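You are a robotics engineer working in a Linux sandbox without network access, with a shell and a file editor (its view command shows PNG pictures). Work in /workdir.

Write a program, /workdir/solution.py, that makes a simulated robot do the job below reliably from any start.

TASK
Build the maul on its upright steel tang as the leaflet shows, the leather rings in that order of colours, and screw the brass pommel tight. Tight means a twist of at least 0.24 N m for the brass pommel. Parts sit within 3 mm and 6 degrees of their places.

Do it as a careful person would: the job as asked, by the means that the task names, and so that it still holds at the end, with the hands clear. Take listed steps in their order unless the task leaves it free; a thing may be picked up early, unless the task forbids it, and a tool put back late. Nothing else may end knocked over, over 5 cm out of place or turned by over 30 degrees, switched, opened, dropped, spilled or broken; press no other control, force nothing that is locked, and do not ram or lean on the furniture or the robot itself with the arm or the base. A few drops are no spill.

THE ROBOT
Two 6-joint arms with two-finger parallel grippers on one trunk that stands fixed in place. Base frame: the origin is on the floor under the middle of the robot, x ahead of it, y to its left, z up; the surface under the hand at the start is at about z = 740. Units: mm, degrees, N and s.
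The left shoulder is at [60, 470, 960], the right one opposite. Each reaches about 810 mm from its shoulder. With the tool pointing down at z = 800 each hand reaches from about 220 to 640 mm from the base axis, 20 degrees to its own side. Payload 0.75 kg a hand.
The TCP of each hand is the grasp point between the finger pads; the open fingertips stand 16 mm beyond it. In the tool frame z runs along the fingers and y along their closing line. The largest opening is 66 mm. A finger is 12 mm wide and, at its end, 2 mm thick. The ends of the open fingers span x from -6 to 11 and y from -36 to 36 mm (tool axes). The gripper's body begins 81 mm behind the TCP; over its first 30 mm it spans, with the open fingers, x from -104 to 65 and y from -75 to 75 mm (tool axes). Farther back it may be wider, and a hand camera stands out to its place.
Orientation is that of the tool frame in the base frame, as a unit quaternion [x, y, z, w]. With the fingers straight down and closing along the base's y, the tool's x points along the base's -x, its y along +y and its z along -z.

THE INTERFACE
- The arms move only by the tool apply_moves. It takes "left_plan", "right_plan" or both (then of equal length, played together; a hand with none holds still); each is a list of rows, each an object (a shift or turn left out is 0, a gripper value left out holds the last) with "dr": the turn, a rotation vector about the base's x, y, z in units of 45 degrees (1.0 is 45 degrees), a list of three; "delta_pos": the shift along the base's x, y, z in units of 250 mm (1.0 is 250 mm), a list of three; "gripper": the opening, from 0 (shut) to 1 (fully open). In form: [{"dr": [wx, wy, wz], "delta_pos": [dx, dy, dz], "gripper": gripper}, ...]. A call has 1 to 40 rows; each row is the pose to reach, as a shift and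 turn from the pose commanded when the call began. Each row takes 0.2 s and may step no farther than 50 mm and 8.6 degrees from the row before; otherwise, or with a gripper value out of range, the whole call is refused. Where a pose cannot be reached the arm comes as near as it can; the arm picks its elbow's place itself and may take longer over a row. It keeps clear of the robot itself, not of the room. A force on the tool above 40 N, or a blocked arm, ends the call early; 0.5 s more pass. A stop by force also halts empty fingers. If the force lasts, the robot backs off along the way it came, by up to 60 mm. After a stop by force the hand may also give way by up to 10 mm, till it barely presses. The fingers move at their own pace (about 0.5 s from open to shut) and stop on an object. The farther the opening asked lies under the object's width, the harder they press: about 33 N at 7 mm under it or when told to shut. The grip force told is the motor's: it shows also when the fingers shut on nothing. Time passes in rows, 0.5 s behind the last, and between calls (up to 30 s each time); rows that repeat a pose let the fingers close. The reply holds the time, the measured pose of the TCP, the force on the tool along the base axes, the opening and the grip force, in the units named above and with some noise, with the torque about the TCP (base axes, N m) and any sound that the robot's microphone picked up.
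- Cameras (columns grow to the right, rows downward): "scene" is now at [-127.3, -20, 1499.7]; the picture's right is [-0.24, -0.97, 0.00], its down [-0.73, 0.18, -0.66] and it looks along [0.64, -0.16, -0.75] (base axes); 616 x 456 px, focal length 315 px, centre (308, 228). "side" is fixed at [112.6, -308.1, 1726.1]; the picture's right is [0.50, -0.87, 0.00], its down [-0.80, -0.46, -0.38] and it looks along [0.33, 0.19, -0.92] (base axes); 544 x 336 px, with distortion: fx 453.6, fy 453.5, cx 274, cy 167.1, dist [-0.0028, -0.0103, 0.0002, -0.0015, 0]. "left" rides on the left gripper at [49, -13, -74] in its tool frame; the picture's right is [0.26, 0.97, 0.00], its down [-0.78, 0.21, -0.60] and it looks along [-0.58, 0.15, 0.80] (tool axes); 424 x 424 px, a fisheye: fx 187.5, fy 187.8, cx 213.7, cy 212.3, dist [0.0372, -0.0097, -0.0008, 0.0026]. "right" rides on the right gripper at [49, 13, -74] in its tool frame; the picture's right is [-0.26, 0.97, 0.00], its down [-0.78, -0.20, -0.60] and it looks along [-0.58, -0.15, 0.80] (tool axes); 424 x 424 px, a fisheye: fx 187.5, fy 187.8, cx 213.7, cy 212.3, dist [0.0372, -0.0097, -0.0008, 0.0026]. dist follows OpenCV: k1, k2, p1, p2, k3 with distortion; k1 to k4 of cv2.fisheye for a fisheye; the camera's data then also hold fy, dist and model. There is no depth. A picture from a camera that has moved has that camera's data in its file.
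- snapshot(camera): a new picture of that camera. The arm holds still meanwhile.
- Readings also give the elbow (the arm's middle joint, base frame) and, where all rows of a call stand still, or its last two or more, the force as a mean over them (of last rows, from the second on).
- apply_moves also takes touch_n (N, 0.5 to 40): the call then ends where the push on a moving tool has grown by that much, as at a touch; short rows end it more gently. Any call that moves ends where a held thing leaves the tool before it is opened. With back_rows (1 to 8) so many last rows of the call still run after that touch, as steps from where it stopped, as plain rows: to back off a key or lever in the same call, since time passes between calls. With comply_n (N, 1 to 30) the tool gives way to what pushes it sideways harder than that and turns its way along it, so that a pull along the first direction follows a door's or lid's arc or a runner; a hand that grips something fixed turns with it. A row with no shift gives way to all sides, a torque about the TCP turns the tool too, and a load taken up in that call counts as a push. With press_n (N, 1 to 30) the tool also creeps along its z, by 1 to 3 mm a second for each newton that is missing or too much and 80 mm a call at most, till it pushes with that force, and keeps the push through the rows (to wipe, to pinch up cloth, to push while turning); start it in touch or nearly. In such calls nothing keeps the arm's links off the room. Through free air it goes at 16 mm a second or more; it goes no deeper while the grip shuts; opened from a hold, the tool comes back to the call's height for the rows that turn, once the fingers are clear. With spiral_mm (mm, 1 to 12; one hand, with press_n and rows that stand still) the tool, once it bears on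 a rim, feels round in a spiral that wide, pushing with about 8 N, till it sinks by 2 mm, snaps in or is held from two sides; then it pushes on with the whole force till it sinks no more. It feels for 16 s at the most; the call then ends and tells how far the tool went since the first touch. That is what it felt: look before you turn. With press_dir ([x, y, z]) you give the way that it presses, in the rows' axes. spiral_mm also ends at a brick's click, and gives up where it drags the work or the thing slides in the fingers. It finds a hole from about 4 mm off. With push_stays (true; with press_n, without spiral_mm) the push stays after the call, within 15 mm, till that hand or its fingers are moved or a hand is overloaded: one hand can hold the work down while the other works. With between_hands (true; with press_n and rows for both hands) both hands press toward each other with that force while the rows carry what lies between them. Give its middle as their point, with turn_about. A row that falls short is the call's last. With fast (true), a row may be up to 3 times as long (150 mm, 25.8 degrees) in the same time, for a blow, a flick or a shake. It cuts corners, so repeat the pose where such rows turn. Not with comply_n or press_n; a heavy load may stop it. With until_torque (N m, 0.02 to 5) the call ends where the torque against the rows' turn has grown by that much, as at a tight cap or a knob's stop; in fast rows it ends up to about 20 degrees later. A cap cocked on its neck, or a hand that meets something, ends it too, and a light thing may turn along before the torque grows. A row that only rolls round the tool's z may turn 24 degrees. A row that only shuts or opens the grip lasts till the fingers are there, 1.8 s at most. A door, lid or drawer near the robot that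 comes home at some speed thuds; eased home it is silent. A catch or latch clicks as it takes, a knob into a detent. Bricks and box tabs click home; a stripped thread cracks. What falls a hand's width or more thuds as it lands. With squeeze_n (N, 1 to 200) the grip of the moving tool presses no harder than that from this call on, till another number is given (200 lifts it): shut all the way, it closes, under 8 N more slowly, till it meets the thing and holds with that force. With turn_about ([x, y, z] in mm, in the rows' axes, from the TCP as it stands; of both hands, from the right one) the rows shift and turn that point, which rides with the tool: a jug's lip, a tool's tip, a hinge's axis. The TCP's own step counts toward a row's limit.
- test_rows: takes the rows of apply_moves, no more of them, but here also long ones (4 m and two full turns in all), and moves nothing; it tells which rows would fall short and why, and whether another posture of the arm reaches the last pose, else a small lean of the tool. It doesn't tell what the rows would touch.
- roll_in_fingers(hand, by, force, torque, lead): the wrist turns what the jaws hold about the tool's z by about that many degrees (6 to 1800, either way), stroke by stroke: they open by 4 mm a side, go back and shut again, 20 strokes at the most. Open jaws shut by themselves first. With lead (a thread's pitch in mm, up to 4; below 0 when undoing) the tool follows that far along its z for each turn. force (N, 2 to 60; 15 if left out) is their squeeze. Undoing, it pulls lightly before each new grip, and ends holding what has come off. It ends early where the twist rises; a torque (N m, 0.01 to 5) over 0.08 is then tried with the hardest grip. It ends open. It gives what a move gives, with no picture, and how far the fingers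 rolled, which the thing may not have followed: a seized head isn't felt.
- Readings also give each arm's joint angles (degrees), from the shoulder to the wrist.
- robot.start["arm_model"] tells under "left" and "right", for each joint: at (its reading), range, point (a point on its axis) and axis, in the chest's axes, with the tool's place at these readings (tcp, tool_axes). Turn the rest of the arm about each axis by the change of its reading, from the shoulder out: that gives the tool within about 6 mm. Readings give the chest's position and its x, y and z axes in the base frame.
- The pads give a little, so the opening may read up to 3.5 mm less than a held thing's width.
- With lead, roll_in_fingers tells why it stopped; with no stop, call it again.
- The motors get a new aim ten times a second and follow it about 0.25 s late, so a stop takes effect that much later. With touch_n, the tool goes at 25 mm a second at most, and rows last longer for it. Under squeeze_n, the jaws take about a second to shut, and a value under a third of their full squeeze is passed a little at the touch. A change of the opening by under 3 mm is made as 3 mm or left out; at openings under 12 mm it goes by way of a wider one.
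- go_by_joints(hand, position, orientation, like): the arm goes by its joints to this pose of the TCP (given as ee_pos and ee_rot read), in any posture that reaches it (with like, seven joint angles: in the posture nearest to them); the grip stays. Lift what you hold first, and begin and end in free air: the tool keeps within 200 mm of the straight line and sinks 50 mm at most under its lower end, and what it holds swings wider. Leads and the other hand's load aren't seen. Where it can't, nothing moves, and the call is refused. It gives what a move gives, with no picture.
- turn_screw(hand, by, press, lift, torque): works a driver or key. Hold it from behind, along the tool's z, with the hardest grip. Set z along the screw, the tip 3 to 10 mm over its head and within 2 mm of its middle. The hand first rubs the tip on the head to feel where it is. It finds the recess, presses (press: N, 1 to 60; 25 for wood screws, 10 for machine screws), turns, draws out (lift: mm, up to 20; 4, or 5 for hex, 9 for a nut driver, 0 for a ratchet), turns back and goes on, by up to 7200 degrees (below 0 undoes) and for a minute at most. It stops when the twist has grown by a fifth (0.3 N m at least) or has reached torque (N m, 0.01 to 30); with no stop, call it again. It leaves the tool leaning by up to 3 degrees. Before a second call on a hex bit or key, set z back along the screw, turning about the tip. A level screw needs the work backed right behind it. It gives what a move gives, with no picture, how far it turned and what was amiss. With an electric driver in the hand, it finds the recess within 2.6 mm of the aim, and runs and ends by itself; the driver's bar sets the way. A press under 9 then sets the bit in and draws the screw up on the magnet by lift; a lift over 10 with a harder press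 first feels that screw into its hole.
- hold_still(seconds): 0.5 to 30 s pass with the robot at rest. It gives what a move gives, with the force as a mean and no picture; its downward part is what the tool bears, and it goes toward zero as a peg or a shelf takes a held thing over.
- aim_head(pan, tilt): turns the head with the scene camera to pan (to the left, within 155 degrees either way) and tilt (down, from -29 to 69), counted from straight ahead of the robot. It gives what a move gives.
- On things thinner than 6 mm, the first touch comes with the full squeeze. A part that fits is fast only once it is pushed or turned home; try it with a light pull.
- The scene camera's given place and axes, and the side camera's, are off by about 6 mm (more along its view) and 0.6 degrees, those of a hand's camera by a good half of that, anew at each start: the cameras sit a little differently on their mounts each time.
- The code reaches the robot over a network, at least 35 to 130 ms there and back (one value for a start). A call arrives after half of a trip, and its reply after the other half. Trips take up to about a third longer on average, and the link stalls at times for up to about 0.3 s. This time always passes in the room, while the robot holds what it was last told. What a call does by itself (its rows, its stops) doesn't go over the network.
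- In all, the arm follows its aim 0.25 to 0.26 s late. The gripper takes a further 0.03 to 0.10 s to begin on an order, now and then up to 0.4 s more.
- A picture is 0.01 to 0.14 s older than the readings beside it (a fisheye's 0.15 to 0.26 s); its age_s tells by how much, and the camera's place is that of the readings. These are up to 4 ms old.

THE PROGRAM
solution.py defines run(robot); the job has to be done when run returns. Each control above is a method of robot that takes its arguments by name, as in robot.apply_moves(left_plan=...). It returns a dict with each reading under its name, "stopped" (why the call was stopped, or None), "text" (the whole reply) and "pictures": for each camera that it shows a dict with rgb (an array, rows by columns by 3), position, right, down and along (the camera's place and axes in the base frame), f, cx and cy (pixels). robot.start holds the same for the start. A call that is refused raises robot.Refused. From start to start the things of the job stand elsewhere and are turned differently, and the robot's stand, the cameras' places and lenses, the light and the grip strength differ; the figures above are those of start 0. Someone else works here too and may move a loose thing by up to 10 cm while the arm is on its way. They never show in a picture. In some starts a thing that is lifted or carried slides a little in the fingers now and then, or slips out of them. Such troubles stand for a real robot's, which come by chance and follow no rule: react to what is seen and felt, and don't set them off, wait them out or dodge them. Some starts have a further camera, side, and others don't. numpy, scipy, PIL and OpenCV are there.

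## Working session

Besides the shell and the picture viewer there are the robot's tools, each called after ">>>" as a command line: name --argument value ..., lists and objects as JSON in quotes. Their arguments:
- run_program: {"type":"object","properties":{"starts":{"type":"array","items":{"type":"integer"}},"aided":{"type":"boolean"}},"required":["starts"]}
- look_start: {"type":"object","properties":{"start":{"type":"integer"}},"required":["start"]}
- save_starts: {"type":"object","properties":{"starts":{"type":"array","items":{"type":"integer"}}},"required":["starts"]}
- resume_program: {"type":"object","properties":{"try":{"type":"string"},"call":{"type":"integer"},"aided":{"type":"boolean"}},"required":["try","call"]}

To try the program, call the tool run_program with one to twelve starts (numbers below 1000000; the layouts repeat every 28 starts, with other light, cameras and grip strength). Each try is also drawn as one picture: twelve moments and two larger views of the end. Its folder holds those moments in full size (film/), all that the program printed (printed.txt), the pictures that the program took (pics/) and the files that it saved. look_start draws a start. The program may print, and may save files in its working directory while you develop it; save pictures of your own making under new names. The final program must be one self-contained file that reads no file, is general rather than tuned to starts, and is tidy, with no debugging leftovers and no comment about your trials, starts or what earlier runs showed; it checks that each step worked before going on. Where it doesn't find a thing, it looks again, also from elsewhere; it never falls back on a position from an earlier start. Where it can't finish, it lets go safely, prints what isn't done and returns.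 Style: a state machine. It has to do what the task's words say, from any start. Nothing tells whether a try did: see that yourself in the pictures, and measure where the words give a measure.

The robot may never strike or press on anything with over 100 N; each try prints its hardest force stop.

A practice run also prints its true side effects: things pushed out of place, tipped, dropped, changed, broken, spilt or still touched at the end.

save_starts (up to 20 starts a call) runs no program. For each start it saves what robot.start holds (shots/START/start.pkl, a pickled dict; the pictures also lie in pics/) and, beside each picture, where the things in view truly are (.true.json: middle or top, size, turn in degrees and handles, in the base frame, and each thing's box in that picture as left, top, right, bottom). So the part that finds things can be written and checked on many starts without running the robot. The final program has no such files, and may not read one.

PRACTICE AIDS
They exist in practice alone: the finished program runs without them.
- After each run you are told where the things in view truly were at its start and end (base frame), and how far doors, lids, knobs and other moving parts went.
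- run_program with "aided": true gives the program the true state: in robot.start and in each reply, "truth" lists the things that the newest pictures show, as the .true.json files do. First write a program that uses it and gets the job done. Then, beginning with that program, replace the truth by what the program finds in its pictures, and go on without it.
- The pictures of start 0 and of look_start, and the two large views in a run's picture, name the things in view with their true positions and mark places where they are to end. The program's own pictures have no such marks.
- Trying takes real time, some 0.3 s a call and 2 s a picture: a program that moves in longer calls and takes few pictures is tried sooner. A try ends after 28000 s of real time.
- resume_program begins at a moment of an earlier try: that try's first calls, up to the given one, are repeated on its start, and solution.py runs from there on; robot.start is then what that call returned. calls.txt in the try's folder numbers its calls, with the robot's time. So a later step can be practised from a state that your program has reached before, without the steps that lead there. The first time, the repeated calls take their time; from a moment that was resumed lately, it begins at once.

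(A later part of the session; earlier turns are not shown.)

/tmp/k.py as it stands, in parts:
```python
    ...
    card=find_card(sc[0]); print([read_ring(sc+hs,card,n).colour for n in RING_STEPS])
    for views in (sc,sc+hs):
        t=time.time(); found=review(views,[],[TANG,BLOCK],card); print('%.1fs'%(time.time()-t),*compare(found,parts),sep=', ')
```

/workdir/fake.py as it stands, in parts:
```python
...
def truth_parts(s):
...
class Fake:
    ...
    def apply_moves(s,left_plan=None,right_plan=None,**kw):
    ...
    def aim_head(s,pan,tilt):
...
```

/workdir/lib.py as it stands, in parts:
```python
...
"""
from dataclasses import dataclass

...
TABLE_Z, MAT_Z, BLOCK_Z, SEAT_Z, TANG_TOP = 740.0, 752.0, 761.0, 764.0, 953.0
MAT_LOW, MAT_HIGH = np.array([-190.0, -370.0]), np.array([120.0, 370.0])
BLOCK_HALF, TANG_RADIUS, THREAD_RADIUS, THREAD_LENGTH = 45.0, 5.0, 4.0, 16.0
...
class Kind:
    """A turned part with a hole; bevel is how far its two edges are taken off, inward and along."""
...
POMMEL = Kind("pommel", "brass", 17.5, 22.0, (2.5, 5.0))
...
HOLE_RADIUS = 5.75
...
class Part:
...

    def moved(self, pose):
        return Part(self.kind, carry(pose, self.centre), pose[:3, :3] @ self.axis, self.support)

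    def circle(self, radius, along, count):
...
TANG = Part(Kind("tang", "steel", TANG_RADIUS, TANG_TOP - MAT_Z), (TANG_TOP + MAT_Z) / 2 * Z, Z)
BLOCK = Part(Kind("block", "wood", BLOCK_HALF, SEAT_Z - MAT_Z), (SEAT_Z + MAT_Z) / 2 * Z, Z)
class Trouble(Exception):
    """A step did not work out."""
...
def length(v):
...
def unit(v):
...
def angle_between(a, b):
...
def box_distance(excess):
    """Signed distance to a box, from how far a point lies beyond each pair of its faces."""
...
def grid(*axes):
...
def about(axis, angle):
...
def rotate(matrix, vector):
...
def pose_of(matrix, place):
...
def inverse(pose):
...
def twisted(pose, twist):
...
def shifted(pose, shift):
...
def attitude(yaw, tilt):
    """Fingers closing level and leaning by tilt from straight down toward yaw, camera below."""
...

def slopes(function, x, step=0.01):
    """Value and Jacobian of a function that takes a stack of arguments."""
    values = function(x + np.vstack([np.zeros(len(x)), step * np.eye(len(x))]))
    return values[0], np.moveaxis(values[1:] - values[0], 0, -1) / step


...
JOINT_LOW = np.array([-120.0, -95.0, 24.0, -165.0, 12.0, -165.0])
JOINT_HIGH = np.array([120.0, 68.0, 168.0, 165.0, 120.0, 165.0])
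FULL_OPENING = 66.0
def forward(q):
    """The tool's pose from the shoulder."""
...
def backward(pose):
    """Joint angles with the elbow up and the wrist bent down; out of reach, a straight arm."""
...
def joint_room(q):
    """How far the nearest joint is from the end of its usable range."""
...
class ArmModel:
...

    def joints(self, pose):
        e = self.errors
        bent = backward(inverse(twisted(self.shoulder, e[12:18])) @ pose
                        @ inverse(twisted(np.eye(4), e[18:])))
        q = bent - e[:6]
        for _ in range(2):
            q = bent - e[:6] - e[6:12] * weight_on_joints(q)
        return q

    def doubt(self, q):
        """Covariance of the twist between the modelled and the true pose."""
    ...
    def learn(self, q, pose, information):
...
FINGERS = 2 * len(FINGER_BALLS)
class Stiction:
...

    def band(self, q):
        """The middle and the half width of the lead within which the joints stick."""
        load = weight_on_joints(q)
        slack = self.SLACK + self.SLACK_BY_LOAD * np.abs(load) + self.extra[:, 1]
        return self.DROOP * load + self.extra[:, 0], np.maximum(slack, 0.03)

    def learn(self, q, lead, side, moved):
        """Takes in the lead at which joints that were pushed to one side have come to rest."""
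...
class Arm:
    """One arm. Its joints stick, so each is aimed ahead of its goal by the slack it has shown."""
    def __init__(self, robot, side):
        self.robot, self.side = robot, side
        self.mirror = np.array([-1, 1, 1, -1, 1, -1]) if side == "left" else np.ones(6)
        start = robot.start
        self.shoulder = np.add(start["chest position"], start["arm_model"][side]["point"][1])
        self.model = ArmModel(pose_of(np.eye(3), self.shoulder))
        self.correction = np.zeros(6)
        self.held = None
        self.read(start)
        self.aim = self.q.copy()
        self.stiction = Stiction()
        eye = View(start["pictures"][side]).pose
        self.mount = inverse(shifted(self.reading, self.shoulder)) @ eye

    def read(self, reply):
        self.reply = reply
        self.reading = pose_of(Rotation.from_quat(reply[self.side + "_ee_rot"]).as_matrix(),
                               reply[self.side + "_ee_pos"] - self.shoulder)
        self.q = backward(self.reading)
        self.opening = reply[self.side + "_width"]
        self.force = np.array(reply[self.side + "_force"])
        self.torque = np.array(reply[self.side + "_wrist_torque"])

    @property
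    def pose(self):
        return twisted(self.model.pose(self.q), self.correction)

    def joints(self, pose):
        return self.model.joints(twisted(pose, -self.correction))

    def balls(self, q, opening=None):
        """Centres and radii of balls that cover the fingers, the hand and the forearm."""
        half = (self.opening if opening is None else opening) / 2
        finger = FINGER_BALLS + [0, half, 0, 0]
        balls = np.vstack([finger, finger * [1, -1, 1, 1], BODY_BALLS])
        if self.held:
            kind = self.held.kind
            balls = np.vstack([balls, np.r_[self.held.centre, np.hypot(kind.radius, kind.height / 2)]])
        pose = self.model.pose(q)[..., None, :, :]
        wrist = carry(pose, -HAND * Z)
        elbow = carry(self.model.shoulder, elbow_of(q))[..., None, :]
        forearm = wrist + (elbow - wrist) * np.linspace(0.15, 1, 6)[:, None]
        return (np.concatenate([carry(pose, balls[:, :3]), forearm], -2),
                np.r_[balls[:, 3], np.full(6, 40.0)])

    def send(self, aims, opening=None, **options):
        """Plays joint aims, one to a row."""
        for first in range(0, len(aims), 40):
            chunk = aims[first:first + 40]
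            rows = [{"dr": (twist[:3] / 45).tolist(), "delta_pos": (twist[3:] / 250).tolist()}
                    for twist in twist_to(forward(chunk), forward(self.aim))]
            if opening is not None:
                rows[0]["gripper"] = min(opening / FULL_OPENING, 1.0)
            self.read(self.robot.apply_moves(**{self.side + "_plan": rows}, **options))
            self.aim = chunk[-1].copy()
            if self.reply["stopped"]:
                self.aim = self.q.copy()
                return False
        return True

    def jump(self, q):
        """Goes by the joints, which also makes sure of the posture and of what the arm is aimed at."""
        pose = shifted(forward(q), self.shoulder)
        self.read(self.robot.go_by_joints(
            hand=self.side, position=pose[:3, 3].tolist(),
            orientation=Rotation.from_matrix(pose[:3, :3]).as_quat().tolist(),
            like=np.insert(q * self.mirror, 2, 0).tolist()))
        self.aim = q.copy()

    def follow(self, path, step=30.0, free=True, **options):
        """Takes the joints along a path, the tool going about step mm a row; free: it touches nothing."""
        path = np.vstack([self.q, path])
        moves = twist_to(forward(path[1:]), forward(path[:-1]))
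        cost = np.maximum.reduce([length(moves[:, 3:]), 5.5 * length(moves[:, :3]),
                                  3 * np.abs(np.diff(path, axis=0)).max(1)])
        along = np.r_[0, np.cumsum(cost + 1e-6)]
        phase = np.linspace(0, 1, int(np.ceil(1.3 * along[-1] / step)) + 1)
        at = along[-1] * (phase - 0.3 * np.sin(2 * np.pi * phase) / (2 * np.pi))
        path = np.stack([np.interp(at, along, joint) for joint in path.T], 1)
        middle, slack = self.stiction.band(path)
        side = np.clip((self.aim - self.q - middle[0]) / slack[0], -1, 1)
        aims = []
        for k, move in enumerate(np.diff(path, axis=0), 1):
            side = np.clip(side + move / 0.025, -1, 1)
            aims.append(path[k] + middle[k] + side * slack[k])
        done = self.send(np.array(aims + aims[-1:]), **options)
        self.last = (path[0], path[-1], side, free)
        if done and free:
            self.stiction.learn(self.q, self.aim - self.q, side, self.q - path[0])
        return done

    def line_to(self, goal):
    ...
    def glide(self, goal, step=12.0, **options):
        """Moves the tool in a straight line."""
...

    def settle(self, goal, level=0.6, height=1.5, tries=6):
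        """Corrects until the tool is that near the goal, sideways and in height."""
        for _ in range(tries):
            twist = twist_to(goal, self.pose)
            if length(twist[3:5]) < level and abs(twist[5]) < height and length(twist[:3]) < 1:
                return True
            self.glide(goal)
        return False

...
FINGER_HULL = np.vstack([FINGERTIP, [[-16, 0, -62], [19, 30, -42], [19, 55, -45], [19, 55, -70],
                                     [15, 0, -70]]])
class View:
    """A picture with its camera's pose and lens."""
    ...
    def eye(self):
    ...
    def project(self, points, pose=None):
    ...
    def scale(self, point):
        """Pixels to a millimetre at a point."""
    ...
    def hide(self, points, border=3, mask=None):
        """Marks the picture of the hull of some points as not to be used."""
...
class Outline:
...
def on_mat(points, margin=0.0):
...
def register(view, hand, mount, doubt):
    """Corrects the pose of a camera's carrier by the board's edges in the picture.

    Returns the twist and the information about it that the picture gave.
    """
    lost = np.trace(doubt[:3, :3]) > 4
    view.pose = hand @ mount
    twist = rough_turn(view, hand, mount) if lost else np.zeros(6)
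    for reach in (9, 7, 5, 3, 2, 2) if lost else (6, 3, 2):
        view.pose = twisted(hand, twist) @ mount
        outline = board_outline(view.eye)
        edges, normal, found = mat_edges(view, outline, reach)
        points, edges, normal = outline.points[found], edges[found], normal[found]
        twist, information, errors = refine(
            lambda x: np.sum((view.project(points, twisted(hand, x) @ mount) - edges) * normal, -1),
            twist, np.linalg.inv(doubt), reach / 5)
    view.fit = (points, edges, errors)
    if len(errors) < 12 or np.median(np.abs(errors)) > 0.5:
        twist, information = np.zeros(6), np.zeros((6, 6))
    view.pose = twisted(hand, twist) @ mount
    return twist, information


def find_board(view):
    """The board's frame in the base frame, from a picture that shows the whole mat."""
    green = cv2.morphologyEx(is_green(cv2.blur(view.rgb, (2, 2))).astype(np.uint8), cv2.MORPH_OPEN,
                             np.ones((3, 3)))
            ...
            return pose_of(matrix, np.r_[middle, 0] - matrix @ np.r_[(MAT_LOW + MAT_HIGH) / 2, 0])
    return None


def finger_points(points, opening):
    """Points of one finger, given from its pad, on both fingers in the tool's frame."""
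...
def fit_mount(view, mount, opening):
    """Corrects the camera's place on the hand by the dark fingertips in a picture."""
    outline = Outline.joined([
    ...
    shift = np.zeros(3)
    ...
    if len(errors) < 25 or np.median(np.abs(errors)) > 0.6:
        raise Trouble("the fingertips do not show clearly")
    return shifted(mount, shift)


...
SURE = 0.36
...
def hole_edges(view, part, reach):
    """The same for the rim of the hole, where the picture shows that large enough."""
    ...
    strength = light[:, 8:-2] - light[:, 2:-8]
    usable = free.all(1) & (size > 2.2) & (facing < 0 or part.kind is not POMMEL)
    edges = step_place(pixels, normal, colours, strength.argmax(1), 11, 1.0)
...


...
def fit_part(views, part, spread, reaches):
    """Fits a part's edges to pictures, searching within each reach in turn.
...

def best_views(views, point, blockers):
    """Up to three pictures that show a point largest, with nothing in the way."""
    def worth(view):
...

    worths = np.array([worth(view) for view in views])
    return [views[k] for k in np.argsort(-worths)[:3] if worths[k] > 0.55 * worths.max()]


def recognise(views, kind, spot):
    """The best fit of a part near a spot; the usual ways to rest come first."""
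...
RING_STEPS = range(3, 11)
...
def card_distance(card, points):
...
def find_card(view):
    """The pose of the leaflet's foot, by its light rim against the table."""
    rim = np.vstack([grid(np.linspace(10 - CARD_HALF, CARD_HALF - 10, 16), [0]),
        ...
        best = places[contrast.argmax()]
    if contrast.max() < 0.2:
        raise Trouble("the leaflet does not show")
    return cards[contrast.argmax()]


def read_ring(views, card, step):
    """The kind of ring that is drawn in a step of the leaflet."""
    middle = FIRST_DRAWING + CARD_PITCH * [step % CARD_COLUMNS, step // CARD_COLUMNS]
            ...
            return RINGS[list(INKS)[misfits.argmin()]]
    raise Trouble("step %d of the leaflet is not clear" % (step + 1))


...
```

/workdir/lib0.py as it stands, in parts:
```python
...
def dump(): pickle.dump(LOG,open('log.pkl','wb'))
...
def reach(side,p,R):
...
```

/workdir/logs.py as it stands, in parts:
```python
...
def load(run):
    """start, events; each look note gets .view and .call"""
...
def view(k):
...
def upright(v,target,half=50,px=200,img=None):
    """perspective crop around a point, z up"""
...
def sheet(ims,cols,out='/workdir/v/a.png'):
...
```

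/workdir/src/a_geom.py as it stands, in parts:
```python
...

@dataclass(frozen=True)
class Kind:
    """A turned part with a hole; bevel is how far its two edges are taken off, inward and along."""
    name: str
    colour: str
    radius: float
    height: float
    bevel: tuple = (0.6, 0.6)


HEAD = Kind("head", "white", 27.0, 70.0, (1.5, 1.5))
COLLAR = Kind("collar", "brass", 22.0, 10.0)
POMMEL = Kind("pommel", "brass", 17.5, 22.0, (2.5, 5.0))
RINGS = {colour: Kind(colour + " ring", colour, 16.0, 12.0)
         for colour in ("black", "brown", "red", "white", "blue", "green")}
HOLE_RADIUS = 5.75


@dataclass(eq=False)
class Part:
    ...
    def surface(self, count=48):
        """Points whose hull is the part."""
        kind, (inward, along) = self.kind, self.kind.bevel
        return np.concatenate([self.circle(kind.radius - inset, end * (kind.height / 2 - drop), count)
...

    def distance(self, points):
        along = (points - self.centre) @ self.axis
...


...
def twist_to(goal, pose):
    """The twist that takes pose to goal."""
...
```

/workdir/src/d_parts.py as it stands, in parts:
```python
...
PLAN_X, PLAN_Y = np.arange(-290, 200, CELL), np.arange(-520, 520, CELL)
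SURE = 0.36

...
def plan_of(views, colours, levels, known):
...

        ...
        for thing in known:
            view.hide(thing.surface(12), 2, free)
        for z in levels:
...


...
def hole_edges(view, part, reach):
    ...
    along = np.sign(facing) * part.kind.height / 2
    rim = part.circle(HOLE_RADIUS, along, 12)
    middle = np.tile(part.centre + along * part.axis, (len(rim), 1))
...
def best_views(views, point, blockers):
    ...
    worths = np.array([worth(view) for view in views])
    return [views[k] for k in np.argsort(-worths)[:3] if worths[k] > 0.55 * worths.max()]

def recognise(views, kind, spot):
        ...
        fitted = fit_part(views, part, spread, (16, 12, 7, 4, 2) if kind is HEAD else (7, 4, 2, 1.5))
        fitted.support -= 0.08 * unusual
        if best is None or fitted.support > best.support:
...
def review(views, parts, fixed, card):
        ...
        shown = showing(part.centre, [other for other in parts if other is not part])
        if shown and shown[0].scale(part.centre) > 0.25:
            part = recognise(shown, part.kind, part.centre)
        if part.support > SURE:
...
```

View /workdir/v/a.png

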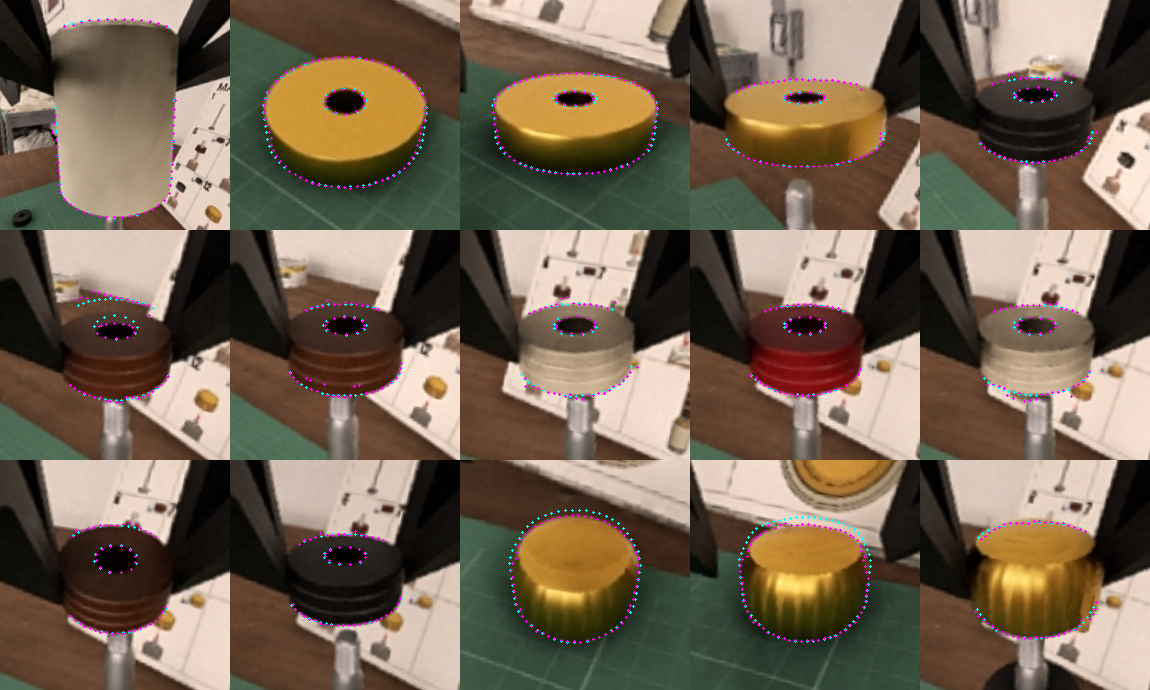

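```bash
cd /workdir; cat > /tmp/n.py <<'E'
import sys; sys.path.insert(0,'/tmp')
from m import *
st,ev=load('011_start2'); tang,parts=fake.truth_parts(2); K={p.kind.name:p.kind for p in parts}
D={}
for i,(t,n,k) in enumerate(ev):
    if t=='pre':
        for l in [e for e in ev[i-1:] if e[0]=='look'][:2]: D.setdefault(k['kind'].split()[-1],[]).append((view(l[2]),k['centre'],K[k['kind']]))
    if t=='hover' and k['kind']=='pommel':
        l=[e for e in ev[:i] if e[0]=='look'][-2][2]; D['pommel'].append((view(l),[np.array(x['centre'])-tang for x in l['truth'] if 'pommel' in x['name']][0],POMMEL))
S=np.diag([.01,.01,.01,.5,.5,.1])
for name,opts in (('pommel',[(r,h,(a,b)) for r in(17,17.5) for h in (20,22) for a in (2.5,3.5,4.5,5.5) for b in (3,5,7,9)]),('ring',[(r,12,(a,a)) for r in (15.5,15.75,16) for a in (.3,.6,1,1.5)]),('head',[(r,70,(a,a)) for r in (26.5,27) for a in (1.5,2,3)]),('collar',[(r,10,(a,a)) for r in (21.5,22) for a in (.1,.6,1.2)])):
    R=[]
    for r,h,b in opts:
        R.append((np.mean([fit_part([v],Part(Kind(k.name,k.colour,r,h,b),c,Z),S,(2,1.5)).support for v,c,k in D[name]]),r,h,b))
    print(name,[('%.2f'%x[0],)+x[1:] for x in sorted(R)[::-1][:5]])
for name in ('ring','collar','head'):
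    E=[]
    for v,c,k in D[name]:
        f=fit_part([v],Part(k,c,Z),S,(2,1.5)); p,e,n,cl,fr=lib.hole_edges(v,f,3); E+=list((np.sum((e-v.project(p))*n,1)/v.scale(p[0]))[cl>.25])
    print(name,'hole',HOLE_RADIUS+np.median(E))
E
python3 /tmp/n.py
```

```text
pommel [('0.77', 17, 20, (2.5, 3)), ('0.75', 17, 20, (3.5, 3)), ('0.75', 17, 20, (2.5, 5)), ('0.72', 17, 22, (4.5, 5)), ('0.72', 17, 22, (5.5, 3))]
ring [('0.97', 15.75, 12, (0.3, 0.3)), ('0.97', 16, 12, (0.3, 0.3)), ('0.96', 15.75, 12, (0.6, 0.6)), ('0.96', 15.5, 12, (0.3, 0.3)), ('0.96', 16, 12, (0.6, 0.6))]
head [('0.84', 27, 70, (1.5, 1.5)), ('0.83', 27, 70, (2, 2)), ('0.82', 26.5, 70, (2, 2)), ('0.81', 27, 70, (3, 3)), ('0.81', 26.5, 70, (3, 3))]
collar [('0.98', 21.5, 10, (0.1, 0.1)), ('0.97', 22, 10, (0.1, 0.1)), ('0.96', 21.5, 10, (0.6, 0.6)), ('0.95', 22, 10, (0.6, 0.6)), ('0.90', 22, 10, (1.2, 1.2))]
ring hole 5.4292914569230755
collar hole 5.413855348401258
head hole 5.546320436476259
```

```bash
cd /workdir; cat > /tmp/o.py <<'E'
import sys; sys.path.insert(0,'/tmp')
from m import *
st,ev=load('011_start2'); tang,parts=fake.truth_parts(2)
print([t for t in st['truth'] if 'pommel' in t['name']])
D=[]
for i,(t,n,k) in enumerate(ev):
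    if t=='pre' and k['kind']=='pommel':
        for l in [e for e in ev[i-1:] if e[0]=='look'][:2]: D.append((view(l[2]),k['centre']))
    if t=='hover' and k['kind']=='pommel':
        for l in [e for e in ev[:i] if e[0]=='look'][-2:-1]+[e for e in ev[i:] if e[0]=='look'][:1]:
            l=l[2]; D.append((view(l),[np.array(x['centre'])-tang for x in l['truth'] if 'pommel' in x['name']][0]))
ims=[]
for v,t in D:
    half=26; px=340; im=upright(v,t,half,px); d=unit(t-v.eye); r=unit(np.cross(d,Z)); u=np.cross(r,d); Dd=length(t-v.eye)
    p=Part(POMMEL,t,Z)
    for rad,z,c in ((14,11,(0,255,255)),(17.5,0,(255,0,0)),(14,-11,(0,0,255))):
        R=p.circle(rad,z,40)-v.eye; P=R*Dd/(R@d)[:,None]
        for a in np.c_[(P@r/half+1)*px/2,(1-P@u/half)*px/2].astype(int): cv2.circle(im,tuple(a),1,c,-1)
    ims.append(im)
sheet(ims,4)
E
python3 /tmp/o.py
```

```text
[{'name': 'brass pommel', 'centre': [665.0, -245.0, 763.0], 'size': [35.0, 35.0, 22.0], 'yaw': -1.0, 'tilt': 0, 'foot_top_z': [752.0, 774.0]}]
```

View /workdir/v/a.png

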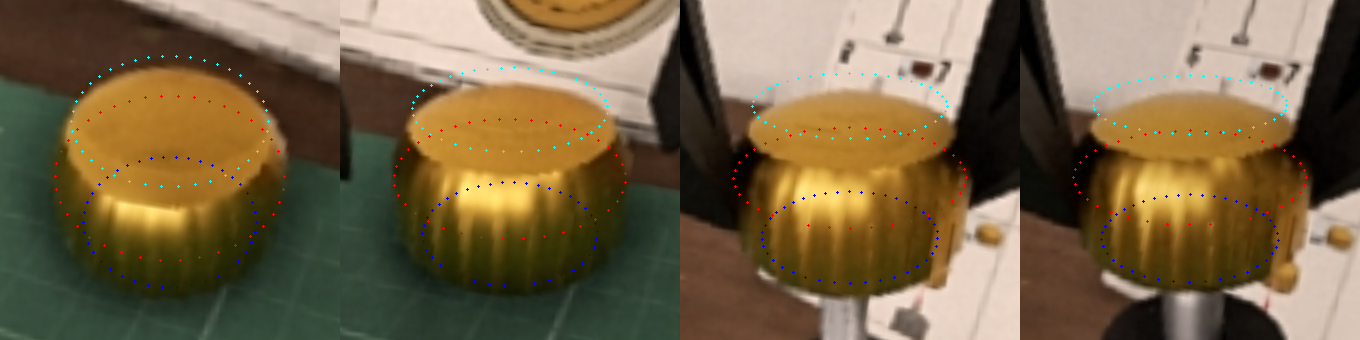

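```bash
cd /workdir; python3 - <<'E'
p='/workdir/src/a_geom.py'; s=open(p).read()
a=s.index("@dataclass(frozen=True)"); b=s.index("@dataclass(eq=False)")
s=s[:a]+'''@dataclass(frozen=True)
class Kind:
    """A turned part; unless it is a plain cylinder, its profile lists (radius, place along the axis)."""
    name: str
    colour: str
    radius: float
    height: float
    profile: tuple = ()


HEAD = Kind("head", "white", 27.0, 70.0, ((25.5, -35), (27, -33.5), (27, 33.5), (25.5, 35)))
COLLAR = Kind("collar", "brass", 21.8, 10.0)
POMMEL = Kind("pommel", "brass", 17.3, 22.0, ((15, -11), (17.2, -6), (17.2, 1), (14.7, 7), (7, 10)))
RINGS = {colour: Kind(colour + " ring", colour, 15.8, 12.0)
         for colour in ("black", "brown", "red", "white", "blue", "green")}
HOLE_RADIUS = 5.45


'''+s[b:]
a=s.index("        kind, (inward, along)"); b=s.index("    def distance(self")
s=s[:a]+'''        kind = self.kind
        profile = kind.profile or [(kind.radius, end * kind.height / 2) for end in (-1, 1)]
        return np.concatenate([self.circle(radius, along, count) for radius, along in profile])

'''+s[b:]
open(p,'w').write(s)
p='/workdir/src/d_parts.py'; s=open(p).read()
s=s.replace("part.circle(HOLE_RADIUS, along, 12)","part.circle(HOLE_RADIUS, along, int(np.clip(4 * size, 10, 24)))")
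s=s.replace("SURE = 0.36","SURE, LEAST_SCALE = 0.45, 0.4")
s=s.replace("if worths[k] > 0.55 * worths.max()]","if worths[k] > max(0.55 * worths.max(), LEAST_SCALE)]")
s=s.replace("        if shown and shown[0].scale(part.centre) > 0.25:\n","        if shown:\n")
s=s.replace("fitted.support -= 0.08 * unusual","fitted.support *= 0.82 if unusual else 1")
s=s.replace("view.hide(thing.surface(12), 2, free)","view.hide(thing.surface(10), 2, free)")
open(p,'w').write(s)
E
sh build.sh x2.py; python3 /tmp/m.py | tail -4; sed -i 's/for views in (sc,sc+hs)/for views in (hs,)/' /tmp/k.py; python3 /tmp/k.py | sed 's/ ring//g'; cat > /tmp/p.py <<'E'
import sys; sys.path.insert(0,'/workdir')
from logs import *
st,ev=load('011_start2'); c=0
for t,n,k in ev:
    if t=='follow' and k['side']=='right':
        q0,q1,side,free=k['last']; want=twist_to(forward(q1),forward(q0))[3:]; err=twist_to(forward(k['q']),forward(q1))[3:]
        c+=1
        if 95<c<140: print(n,'F' if free else 'c',(k['held'] or '-')[:3],'want',want,'err',err,'dq',np.array2string(q1-q0,precision=2,suppress_small=True),'eq',np.array2string(k['q']-q1,precision=2,suppress_small=True))
E
python3 /tmp/p.py | sed 's/  */ /g'
```

```text
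black ring nominal [-0.4 -0.5 -1. ] fit [ 0.9 -0.2 -1.2] 0.3 1.00
pommel [-1.1 -0.2  0. ] 0.63
pommel [-1.4 -0.7  0.2] 0.67
pommel nominal [-0.5  0.1  0.5] fit [-2.8 -1.8  0.7] 1.2 0.88
['black', 'brown', 'brown', 'white', 'red', 'white', 'brown', 'black']
3.3s, hea 0.8/0/0.88, col 0.3/0/0.62, bla 0.8/0/0.97, bro 0.9/0/0.95, bro 0.6/0/0.88, whi 1.0/0/0.97, red 0.4/0/0.99, whi 0.6/0/0.85, bro 1.1/2/0.84, bla 1.5/0/0.97, pom 0.2/0/0.85, blu 0.6/0/0.95, gre 0.7/0/0.78, EXTRA brown [ 130.2 -171.   753.4] 29 0.47
['black', 'brown', 'brown', 'white', 'red', 'white', 'brown', 'black']
2.3s, hea 1.1/0/0.96, col 1.4/0/0.83, bla 1.0/0/0.78, bro 0.0/0/0.93, bro 1.0/0/0.82, whi 0.3/0/0.90, red 1.3/0/0.97, whi 1.1/0/0.88, bro 0.7/0/0.78, bla 0.2/0/0.94, pom 0.7/0/0.94, blu 0.6/0/0.94, gre 2.1/0/0.82, EXTRA pommel [  72.5 -180.4  769.3] 90 0.51
['black', 'brown', 'brown', 'white', 'red', 'white', 'brown', 'black']
2.5s, hea 0.7/0/0.99, col 0.6/0/0.79, bla 0.9/0/0.95, bro 0.2/0/0.97, bro 0.4/0/0.90, whi 0.4/0/0.95, red 1.3/0/0.94, whi 1.1/0/0.93, bro 0.4/0/0.91, bla 0.1/0/0.98, pom 0.8/0/0.82, gre 1.0/0/0.86, EXTRA blue [ -25.  -130.3  758. ] 0 0.98
219 F bro want [-0.3 -0.6 0.2] err [ 1. -0.6 3. ] dq [-0. -0.03 -0.06 -0.14 0.27 0.36] eq [-0.04 -0.15 -0.21 -0.22 0.04 0.33]
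220 F bro want [-1. 0.6 -3. ] err [-0.4 -0.2 0.2] dq [ 0.04 0.15 0.21 0.22 -0.04 -0.33] eq [-0.01 -0.02 -0.04 0.02 0.19 0.16]
223 F bro want [ 0.3 0.4 -4.2] err [ 0.4 -0.3 -2.1] dq [ 0.04 0.05 0.78 0.08 -1.01 -0.31] eq [-0.07 0.53 -0.76 -0.03 0.84 0.02]
224 F bro want [-0.4 0.3 2.1] err [-0.2 0.3 0.4] dq [ 0.07 -0.53 0.76 0.03 -0.84 -0.02] eq [-0.06 0.07 -0.2 0.3 0.23 -0.42]
225 c bro want [ 0.2 -0.3 -8.4] err [-1.2 -1.8 -4.4] dq [ 0.06 0.11 1.43 -0.11 -1.61 0.11] eq [-0.01 -0.3 1.3 -0.13 -0.85 0.03]
226 c bro want [ 1.2 1.8 -3.6] err [0.6 0.2 5.2] dq [ 0.01 0.52 -0.15 0.33 -0.5 -0.35] eq [-0.05 -0.48 0.13 0.21 -0.35 -0.42]
227 c bro want [ -0.6 -0.2 -15.2] err [-0.8 -0.8 1.4] dq [ 0.06 0.81 1.2 0.06 -1.28 0.03] eq [-0.02 -0.41 0.5 0.05 -0.21 -0.01]
230 c bro want [ 0.4 -0.3 -60.2] err [-1.1 -0.6 1.2] dq [-0.01 3.34 5.71 1.89 -8.73 -2.71] eq [-0.04 -0.38 0.49 0.31 -0.14 -0.84]
231 c bro want [ 1.1 0.6 -15.2] err [-1.5 -1.3 -1.8] dq [ 0.05 1.4 0.43 0.24 -1.75 0.14] eq [-0. -0.41 1.21 0.23 -1.03 -0.2 ]
232 c bro want [ 1.5 1.4 -3.2] err [-1.2 -0.6 3.4] dq [ 0. 0.79 -0.92 -0.03 0.37 -0.05] eq [ 0.03 -0.7 0.75 0.08 -0.38 -0.21]
234 c - want [-31. -34.1 19.9] err [-1.6 -0.7 0.3] dq [ -1.24 -10.22 14.54 2.79 -3.88 -3.94] eq [ 0.05 -0.4 0.7 0.11 -0.48 -0.16]
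237 F - want [-227.5 -395.2 195.7] err [-2.4 0.1 1. ] dq [-43.48 -58.47 27.39 -17.38 53.58 27.1 ] eq [ 0.02 -0.83 0.47 -0.11 -0.25 0.04]
265 F - want [ 166.1 448.9 -273.9] err [-2.1 -0.9 -3.1] dq [ 64.01 70.75 -32.79 -40.02 -41.31 79.38] eq [ 0.04 0.07 0.39 0.22 -0.16 -0.18]
267 F - want [ 2.6 0.7 -27.8] err [0.5 0. 0.6] dq [-0.08 3.4 -0.26 -2.86 -2.54 3.79] eq [-0.06 -0.04 -0.06 0.1 -0.01 -0.13]
268 F - want [-0.5 -0. -4.6] err [1.6 0.8 1. ] dq [ 0.06 0.52 0.02 -0.45 -0.3 0.59] eq [-0.07 0.05 -0.23 -0.17 -0.11 0.43]
269 F - want [-1.6 -0.8 -1. ] err [-1.2 -1.6 -1.8] dq [ 0.07 -0.05 0.23 0.17 0.11 -0.43] eq [ 0.02 0.06 0.19 0.1 0.2 -0.14]
270 F - want [1.2 1.6 1.8] err [-0.2 0.9 -1.2] dq [-0.02 -0.06 -0.19 -0.1 -0.2 0.14] eq [ 0. 0.08 0.12 -0.12 -0.49 0.08]
272 F - want [-0.1 -0.9 -8.6] err [-0.2 0.7 -1.4] dq [ 0.04 1.08 -0.2 -0.79 -0.23 1.15] eq [-0. 0.11 0.08 -0.09 -0.41 -0.01]
273 F - want [ 0.2 -0.7 1.4] err [0.5 2.1 0.1] dq [ 0. -0.11 -0.08 0.09 0.41 0.01] eq [-0.06 0.1 -0.31 0.49 -0.33 -0.14]
274 F - want [-0.5 -2.1 -0.1] err [ 0.2 -0.5 -0.2] dq [ 0.06 -0.1 0.31 -0.49 0.33 0.14] eq [-0.02 0.05 -0.06 0.02 0.15 0.03]
276 F bro want [-0.5 0.5 44.5] err [ 1.7 0.3 -1.9] dq [ 0.01 -5.12 0.06 3.83 3.62 -5.36] eq [-0.03 0.56 -0.62 -0.18 0.31 0.05]
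278 F bro want [ 96.8 -18.4 179.7] err [-1. -0.8 1. ] dq [-19.31 -6.34 -24.35 51.37 11.28 -97.34] eq [ 0.08 -0.29 0.25 -0.35 0.11 0.18]
279 F bro want [ 1.1 1. -10.6] err [-0.1 -0.8 -2. ] dq [-0.02 0.39 1.39 0.38 -1.86 -0.46] eq [-0.09 0.15 0. 0.13 0.21 -0.26]
282 F bro want [-0.5 0.4 -2.6] err [ 0.3 -0.3 -0.4] dq [ 0.12 -0.15 0.81 -0.14 -0.86 0.21] eq [-0.14 0.04 0.02 0.42 -0. -0.22]
285 F bro want [ 0. 0.3 -3. ] err [-1.1 0.6 0.4] dq [ 0.1 -0.04 0.69 -0.21 -0.84 0.02] eq [ 0.18 -0.23 0.35 -0.25 -0.26 0.09]
286 F bro want [ 1.1 -0.6 -0.4] err [-0.8 0.8 1.8] dq [-0.18 0.23 -0.35 0.25 0.26 -0.09] eq [ 0.09 -0.2 0.07 0.07 -0.05 -0.13]
287 F bro want [ 0.8 -0.8 -1.8] err [-0. -0.2 1.9] dq [-0.09 0.2 -0.07 -0.07 0.05 0.13] eq [-0. -0.25 0.16 -0.01 -0.16 -0.2 ]
288 F bro want [ 0. 0.2 -1.9] err [ 0.7 -1. 1.2] dq [ 0. 0.25 -0.16 0.01 0.16 0.2 ] eq [-0.11 -0.12 0.03 0.01 -0.03 -0.14]
289 F bro want [-0.7 1. -1.2] err [0.3 1.6 1.1] dq [ 0.11 0.12 -0.03 -0.01 0.03 0.14] eq [ 0.21 -0.01 -0.06 -0.35 -0.37 0.64]
290 F bro want [-0.3 -1.6 -1.1] err [-0.2 -1.2 -3.8] dq [-0.21 0.01 0.06 0.35 0.37 -0.64] eq [-0.13 0.36 -0.15 0.14 0.51 -0.19]
291 c bro want [ 0.2 1.2 -4.2] err [-0.3 -2.1 4.3] dq [ 0.13 -0.19 1.38 0.06 -1.89 -0.13] eq [-0.18 -0.4 -0.16 0.06 0.69 -0.25]
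292 c bro want [ 0.4 2.1 -12.3] err [-0.2 -0.3 0.1] dq [ 0.18 0.61 1.31 0.15 -2.03 -0.07] eq [-0.03 0. -0.06 0.05 0.17 -0.22]
293 c bro want [ 0.2 0.2 -10.1] err [-0.1 0.4 1.9] dq [ 0.03 0.33 1.39 0.22 -1.81 -0.19] eq [ 0.04 -0.03 -0.31 -0.11 0.34 0.09]
296 c bro want [ 0.9 0.3 -48.7] err [-0.8 0.6 1.4] dq [-0.01 2.64 4.73 1.47 -7.16 -2.12] eq [ 0.07 -0.23 0.21 0.11 -0.13 -0.24]
297 c bro want [ 0.9 -0.6 -15.4] err [0.6 0.3 0.3] dq [-0.07 1.16 0.87 0.4 -1.83 -0.43] eq [-0. 0.06 -0.11 -0.01 -0.09 -0.16]
298 c bro want [-0.6 -0.3 -5.3] err [0.4 0.3 2.6] dq [ 0. 0.29 0.46 0.2 -0.59 -0.09] eq [-0.05 -0.21 0.01 0.3 -0.08 -0.28]
300 c - want [-31. -34.1 19.9] err [ 0.6 -1.2 0.5] dq [ -1.24 -10.36 14.65 2.53 -3.87 -3.68] eq [-0.25 -0.05 -0.01 0.57 0.17 -0.64]
304 F - want [ -13.2 -184. -92.2] err [1.3 1. 0.3] dq [ -0.26 11.78 -2.2 -53.42 34.32 141.6 ] eq [-0.1 -0.12 -0.05 0.26 -0.46 0.12]
306 F - want [ -1.5 -1.7 -31.3] err [-1.6 -1.2 -0.4] dq [ 0.09 3.52 0.35 -1.27 -2.49 2.38] eq [-0.07 -0.01 0.1 0.27 0.32 -0.11]
307 F - want [ 1.6 1.2 -3.6] err [-0.6 0.1 0.4] dq [ 0.07 0.49 -0.14 -0.4 -0.66 0.4 ] eq [ 0.12 0.04 -0.04 -0.13 0.31 0.16]
309 F - want [ 0.8 0.2 -10.1] err [2.1 0.7 1.1] dq [-0.11 1.16 -0.14 -0.15 -1.16 0.55] eq [-0.04 0.12 -0.5 -0.03 0.14 -0.13]
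310 F - want [-2.1 -0.7 -1.1] err [0.8 0.3 0.2] dq [ 0.04 -0.12 0.5 0.03 -0.14 0.13] eq [-0.04 0.06 -0.21 0.08 0.03 0.18]
312 F whi want [-0.7 -0.3 44.3] err [-1.4 0. -0.1] dq [ 0.02 -5.13 0.18 1.23 4.09 -3.7 ] eq [ 0.1 -0.11 0.27 -0.02 0.02 0.1 ]
314 F whi want [ 42.7 220.4 177.4] err [ 1.4 -0.6 -1.1] dq [ 5.78 -6.11 -24.82 31.7 -14.42 -105.58] eq [ 0.01 0.24 -0.22 -0.5 0.04 0.07]
```

```bash
cd /workdir; cat > src/e_bench.py <<'E'
# ---------------------------------------------------------------- the workplace

class Bench:
    """What is known of the workplace, and both arms in it."""

    def __init__(self, robot):
        self.robot = robot
        self.arms = [Arm(robot, side) for side in ("left", "right")]
        self.card = None
        self.loose, self.stack = [], []
        self.random = np.random.default_rng(0)

    @property
    def fixed(self):
        return [TANG, BLOCK] + self.stack

    @property
    def seat(self):
        """The height on which the next part comes to rest."""
        return SEAT_Z + sum(part.kind.height for part in self.stack)

    def other(self, arm):
        return self.arms[arm is self.arms[0]]

    def clearance(self, balls, things):
        """How far each ball stays from the table, the board, the leaflet and some things."""
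        centres, radii = balls
        z = centres[..., 2:]
        mat = np.concatenate([np.maximum(centres[..., :2] - MAT_HIGH, MAT_LOW - centres[..., :2]), z - MAT_Z], -1)
        distances = [z[..., 0] - TABLE_Z, card_distance(self.card, centres) - 3, box_distance(mat),
                     box_distance(np.abs(centres) - [BLOCK_HALF, BLOCK_HALF, BLOCK_Z])]
        return np.min(distances + [thing.distance(centres) for thing in things], 0) - radii

    def route(self, arm, goal, margin=25.0):
        """A clear path of the joints to the goal, through up to two postures on the way."""
        other = self.other(arm)
        others, sizes = other.balls(other.q)

        def survey(q):
            centres, radii = arm.balls(q)
            apart = (length(centres[..., None, :] - others) - sizes).min(-1) - radii - 15
            return centres, np.minimum(apart, self.clearance((centres, radii), self.fixed + self.loose))

        ends, gaps = survey(np.array([arm.q, goal]))
        share = np.linspace(0, 1, 21)[1:, None]
        for stops, spread in ((0, 0), (1, 8), (2, 8), (1, 20), (2, 20), (2, 20), (2, 35), (2, 35)):
            count = 40 if stops else 1
            postures = [np.tile(arm.q, (count, 1))]
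            for k in range(stops):
                along = self.random.uniform(k / stops, (k + 1) / stops, (count, 1))
                aside = self.random.normal(size=(count, 6)) * [1, 1, 1, 0.5, 1, 0] - [0, 1.2, 0.3, 0, 0, 0]
                postures.append(np.clip(arm.q + (goal - arm.q) * along + spread * aside, JOINT_LOW, JOINT_HIGH))
            postures.append(np.tile(goal, (count, 1)))
            paths = np.concatenate([a[:, None] + (b - a)[:, None] * share
                                    for a, b in zip(postures, postures[1:])], 1)
            centres, clearance = survey(paths)
            needed = np.min([gap - 2 + 0.2 * length(centres - end) for end, gap in zip(ends, gaps)], 0)
            clear = np.all(clearance > np.minimum(needed, margin), (1, 2))
            if clear.any():
                effort = length(np.diff(centres[:, :, 0], axis=1)).sum(1)
                return paths[np.argmin(np.where(clear, effort, np.inf))]
        raise Trouble("there is no clear way for the %s arm" % arm.side)

    def park(self, arm):
        if np.abs(arm.q - arm.rest).max() > 5:
            arm.follow(self.route(arm, arm.rest))

    def travel(self, arm, pose):
        """Parks the other arm and takes this one round all obstacles to a pose."""
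        self.park(self.other(arm))
        arm.correction = np.zeros(6)
        arm.follow(self.route(arm, arm.joints(pose)))

    def snapshot(self, camera):
        return View(self.robot.snapshot(camera=camera)["pictures"][camera])

    def look(self, arm):
        """A registered picture from the hand, which also corrects where the hand is believed to be."""
        view = self.snapshot(arm.side)
        view.pose = arm.mount
        for hull in finger_points(FINGER_HULL, arm.opening):
            view.hide(hull, 3 if arm.mount_known else 14)
        hand = arm.model.pose(arm.q)
        twist, information = register(view, hand, arm.mount, arm.model.doubt(arm.q))
        hand = twisted(hand, twist)
        if information.any() and not arm.held:
            arm.model.learn(arm.q, hand, information)
        arm.correction = twist_to(hand, arm.model.pose(arm.q))
        return view

    def review(self, views):
        held = [arm.load for arm in self.arms if arm.held]
        self.loose = review(views, self.loose, self.fixed + held, self.card)

    def look_at_load(self, arm):
        """Looks how the held part sits in the fingers, in case it has slid."""
        view = self.look(arm)
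        arm.held = fit_held(view, arm.load, arm.pose[:3, 1]).moved(inverse(arm.pose))
        return view


# ---------------------------------------------------------------- planning

HOVER, TANG_HOVER = 45.0, 22.0
BODY_MIDDLE, BODY_HALF = np.array([-19.5, 0, -131]), np.array([84.5, 75, 50])


@dataclass
class Grasp:
    """A way to take a part; from a direct one it can go on the tang without being laid down."""
    arm: Arm
    part: Part
    pose: np.ndarray
    direct: bool
    merit: float


def opening_for(kind):
    return min(2 * kind.radius + 14, FULL_OPENING)


def in_hand(kind, tilt):
    """A part in the tool's frame, gripped with the fingers leaning by tilt against its axis."""
    axis = attitude(0, tilt)[2]
    crossing, above_middle = ([3, 0, 2], 19) if kind is HEAD else ([3.5, 0, 12], 8.5 - kind.height / 2)
    return Part(kind, crossing - above_middle * axis, axis)


def upright(held, places, yaws):
    """Poses of the tool that hold a part upright with its middle at given places."""
    ahead = unit(np.cross(Y, held.axis))
    matrix = about(Z, yaws) @ np.array([ahead, np.cross(held.axis, ahead), held.axis])
    return pose_of(matrix, places - rotate(matrix, held.centre))


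def raised(pose, height):
    """A pose lifted along the pads, so that the fingers slide past what is between them."""
    closing = pose[..., :3, 1]
    return shifted(pose, height * unit(Z - closing * closing[..., 2:]))


def ease(bench, arm, poses, kind, things):
    """How well the arm takes each series of poses with its fingers open round a part; below 0, not at all."""
    q = arm.joints(poses)
    merit = np.minimum(joint_room(q).min(-1), 15)
    merit[np.abs(np.diff(q, axis=-2)).max((-1, -2)) > 40] = -1
    reached = merit > 0
    if reached.any():
        gaps = bench.clearance(arm.balls(q[reached], opening_for(kind)), things).min(-2)
        fingers, body = gaps[:, :FINGERS].min(-1) + 2, gaps[:, FINGERS:].min(-1) - 5
        merit[reached] = np.where((fingers > 0) & (body > 0),
                                  merit[reached] + 2 * np.minimum(fingers, 6) + 0.5 * np.minimum(body, 12), -1)
    return merit


def plan_threading(bench, arm, held):
    """The yaw at which the arm best slides a held part down the tang and its merit, or None."""
    lowest = bench.seat + held.kind.height / 2
    shank = held.centre + np.outer(np.linspace(0, TANG_TOP - lowest, 30), held.axis)
    if box_distance(np.abs(shank - BODY_MIDDLE) - BODY_HALF).min() < TANG_RADIUS + 2:
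        return None
    aside = np.arange(-80, 81, 8)
    places = np.outer(np.linspace(lowest, TANG_TOP + TANG_HOVER + held.kind.height / 2, 4), Z)
    merits = ease(bench, arm, upright(held, places, arm.bearing + aside[:, None]), held.kind, bench.loose)
    best = np.argmax(np.where(merits > 0, merits - 0.02 * np.abs(aside), -9))
    return (arm.bearing + aside[best], merits[best]) if merits[best] > 0 else None


def plan_grasp(bench, arm, part, near=None):
    """The arm's best grasp of a part, or None; grasps turned like the pose near are preferred."""
    kind, grasps = part.kind, []
    others = bench.fixed + [other for other in bench.loose if other is not part]
    for axis in [part.axis] if kind is POMMEL else [axis for axis in (part.axis, -part.axis) if axis[2] > -0.5]:
        frame = pose_of(about(unit(np.cross(Z, axis)), angle_between(Z, axis)), part.centre)
        for tilt in range(10, 75, 5):
            held = in_hand(kind, tilt)
            poses = frame @ upright(held, np.zeros(3), np.arange(-180, 180, 6))
            poses = poses[np.abs(poses[:, 2, 1]) < 0.35]
            merits = ease(bench, arm, np.stack([raised(poses, h) for h in (0, 20, HOVER)], 1), kind, others)
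            poses, merits = poses[merits > 0], merits[merits > 0]
            if len(poses):
                threading = plan_threading(bench, arm, held)
                merits += (threading[1] if threading else -5) - 0.25 * abs(tilt - 35) - 25 * np.abs(poses[:, 2, 1])
                merits -= 0.02 * np.abs(arm.joints(poses)[:, [3, 5]]).sum(1)
                if near is not None:
                    merits -= 0.5 * length(twist_to(poses, near)[:, :3])
                grasps.append(Grasp(arm, part, poses[merits.argmax()], bool(threading), merits.max()))
    return max(grasps, key=lambda grasp: grasp.merit, default=None)


def plan_laying(bench, arm):
    """The pose in which the arm lets go of its part on a free spot, from which it can go on the tang."""
    held, kind = arm.held, arm.held.kind
    builder = min(bench.arms, key=lambda one: length(one.base[:2]))
    spots = grid(range(-160, 100, 20), range(-340, 341, 20), [MAT_Z + kind.height / 2])
    gaps = bench.clearance((spots + 10 * Z, kind.radius), []) + kind.radius
    free = np.min([part.distance(spots) for part in bench.loose + [BLOCK]], 0) - kind.radius
    costs = (np.abs(length((spots - builder.base)[:, :2]) - 500) + 0.3 * length(spots - arm.load.centre)
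             - 3 * np.minimum(free, 45))
    spots = spots[np.argsort(costs)][((free > 20) & (gaps > 10) & on_mat(spots, kind.radius + 12))[np.argsort(costs)]]
    for lean in (0, 12, -12, 24, -24):
        tipped = Part(kind, held.centre, about(Y, lean) @ held.axis)
        rise = kind.radius * np.sin(np.radians(abs(lean))) * Z
        poses = upright(tipped, (spots + rise)[:, None], np.arange(-180, 180, 15))
        merits = ease(bench, arm, np.stack([raised(poses, h) for h in (0, HOVER)], -3), kind,
                      bench.fixed + bench.loose)
        for k in np.flatnonzero(merits.max(1) > 18)[:12]:
            grasp = plan_grasp(bench, builder, Part(kind, spots[k], Z))
            if grasp and grasp.direct:
                return poses[k, merits[k].argmax()]
    raise Trouble("there is no spot to lay the %s on" % kind.name)


def plan_strokes(bench, place):
    """The arm, the hold and the two yaws between which the pommel can be turned farthest in one go."""
    plans = []
    for arm in bench.arms:
        yaws = arm.bearing + np.arange(-120, 121, 3)
        for tilt in range(0, 70, 5):
            held = in_hand(POMMEL, tilt)
            poses = upright(held, place + np.outer([-7, 3], Z), yaws[:, None])
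            fine = np.r_[False, ease(bench, arm, poses, POMMEL, []) > 17, False]
            runs = np.flatnonzero(fine[1:] != fine[:-1]).reshape(-1, 2)
            plans += [(arm, held, yaws[end - 1], yaws[first]) for first, end in runs if end - first > 4]
    if not plans:
        raise Trouble("no arm can turn the pommel")
    return max(plans, key=lambda plan: plan[2] - plan[3])


E
cat > src/f_job.py <<'E'
# ---------------------------------------------------------------- the job

# Places of the left hand's TCP for looking, with yaw and tilt; the right hand's are mirrored.
LOOKOUTS = [(-160, 200, 1030, -20, 5), (-120, 120, 1060, -50, 15), (-100, 260, 980, -60, 10),
            (-200, 260, 920, 0, 10), (-200, 120, 930, -35, 40), (-120, 80, 1020, -30, 50),
            (10, 130, 1010, -25, 55)]
MORE_LOOKOUTS = [(-150, 20, 950, -50, 25), (20, 180, 930, -30, 25), (30, 340, 920, -10, 20),
                 (-120, 440, 930, 0, 0), (90, 480, 950, 0, 20)]
HEAD_AIMS = [(0, 45), (-15, 50), (15, 50), (0, 35), (0, 60)]
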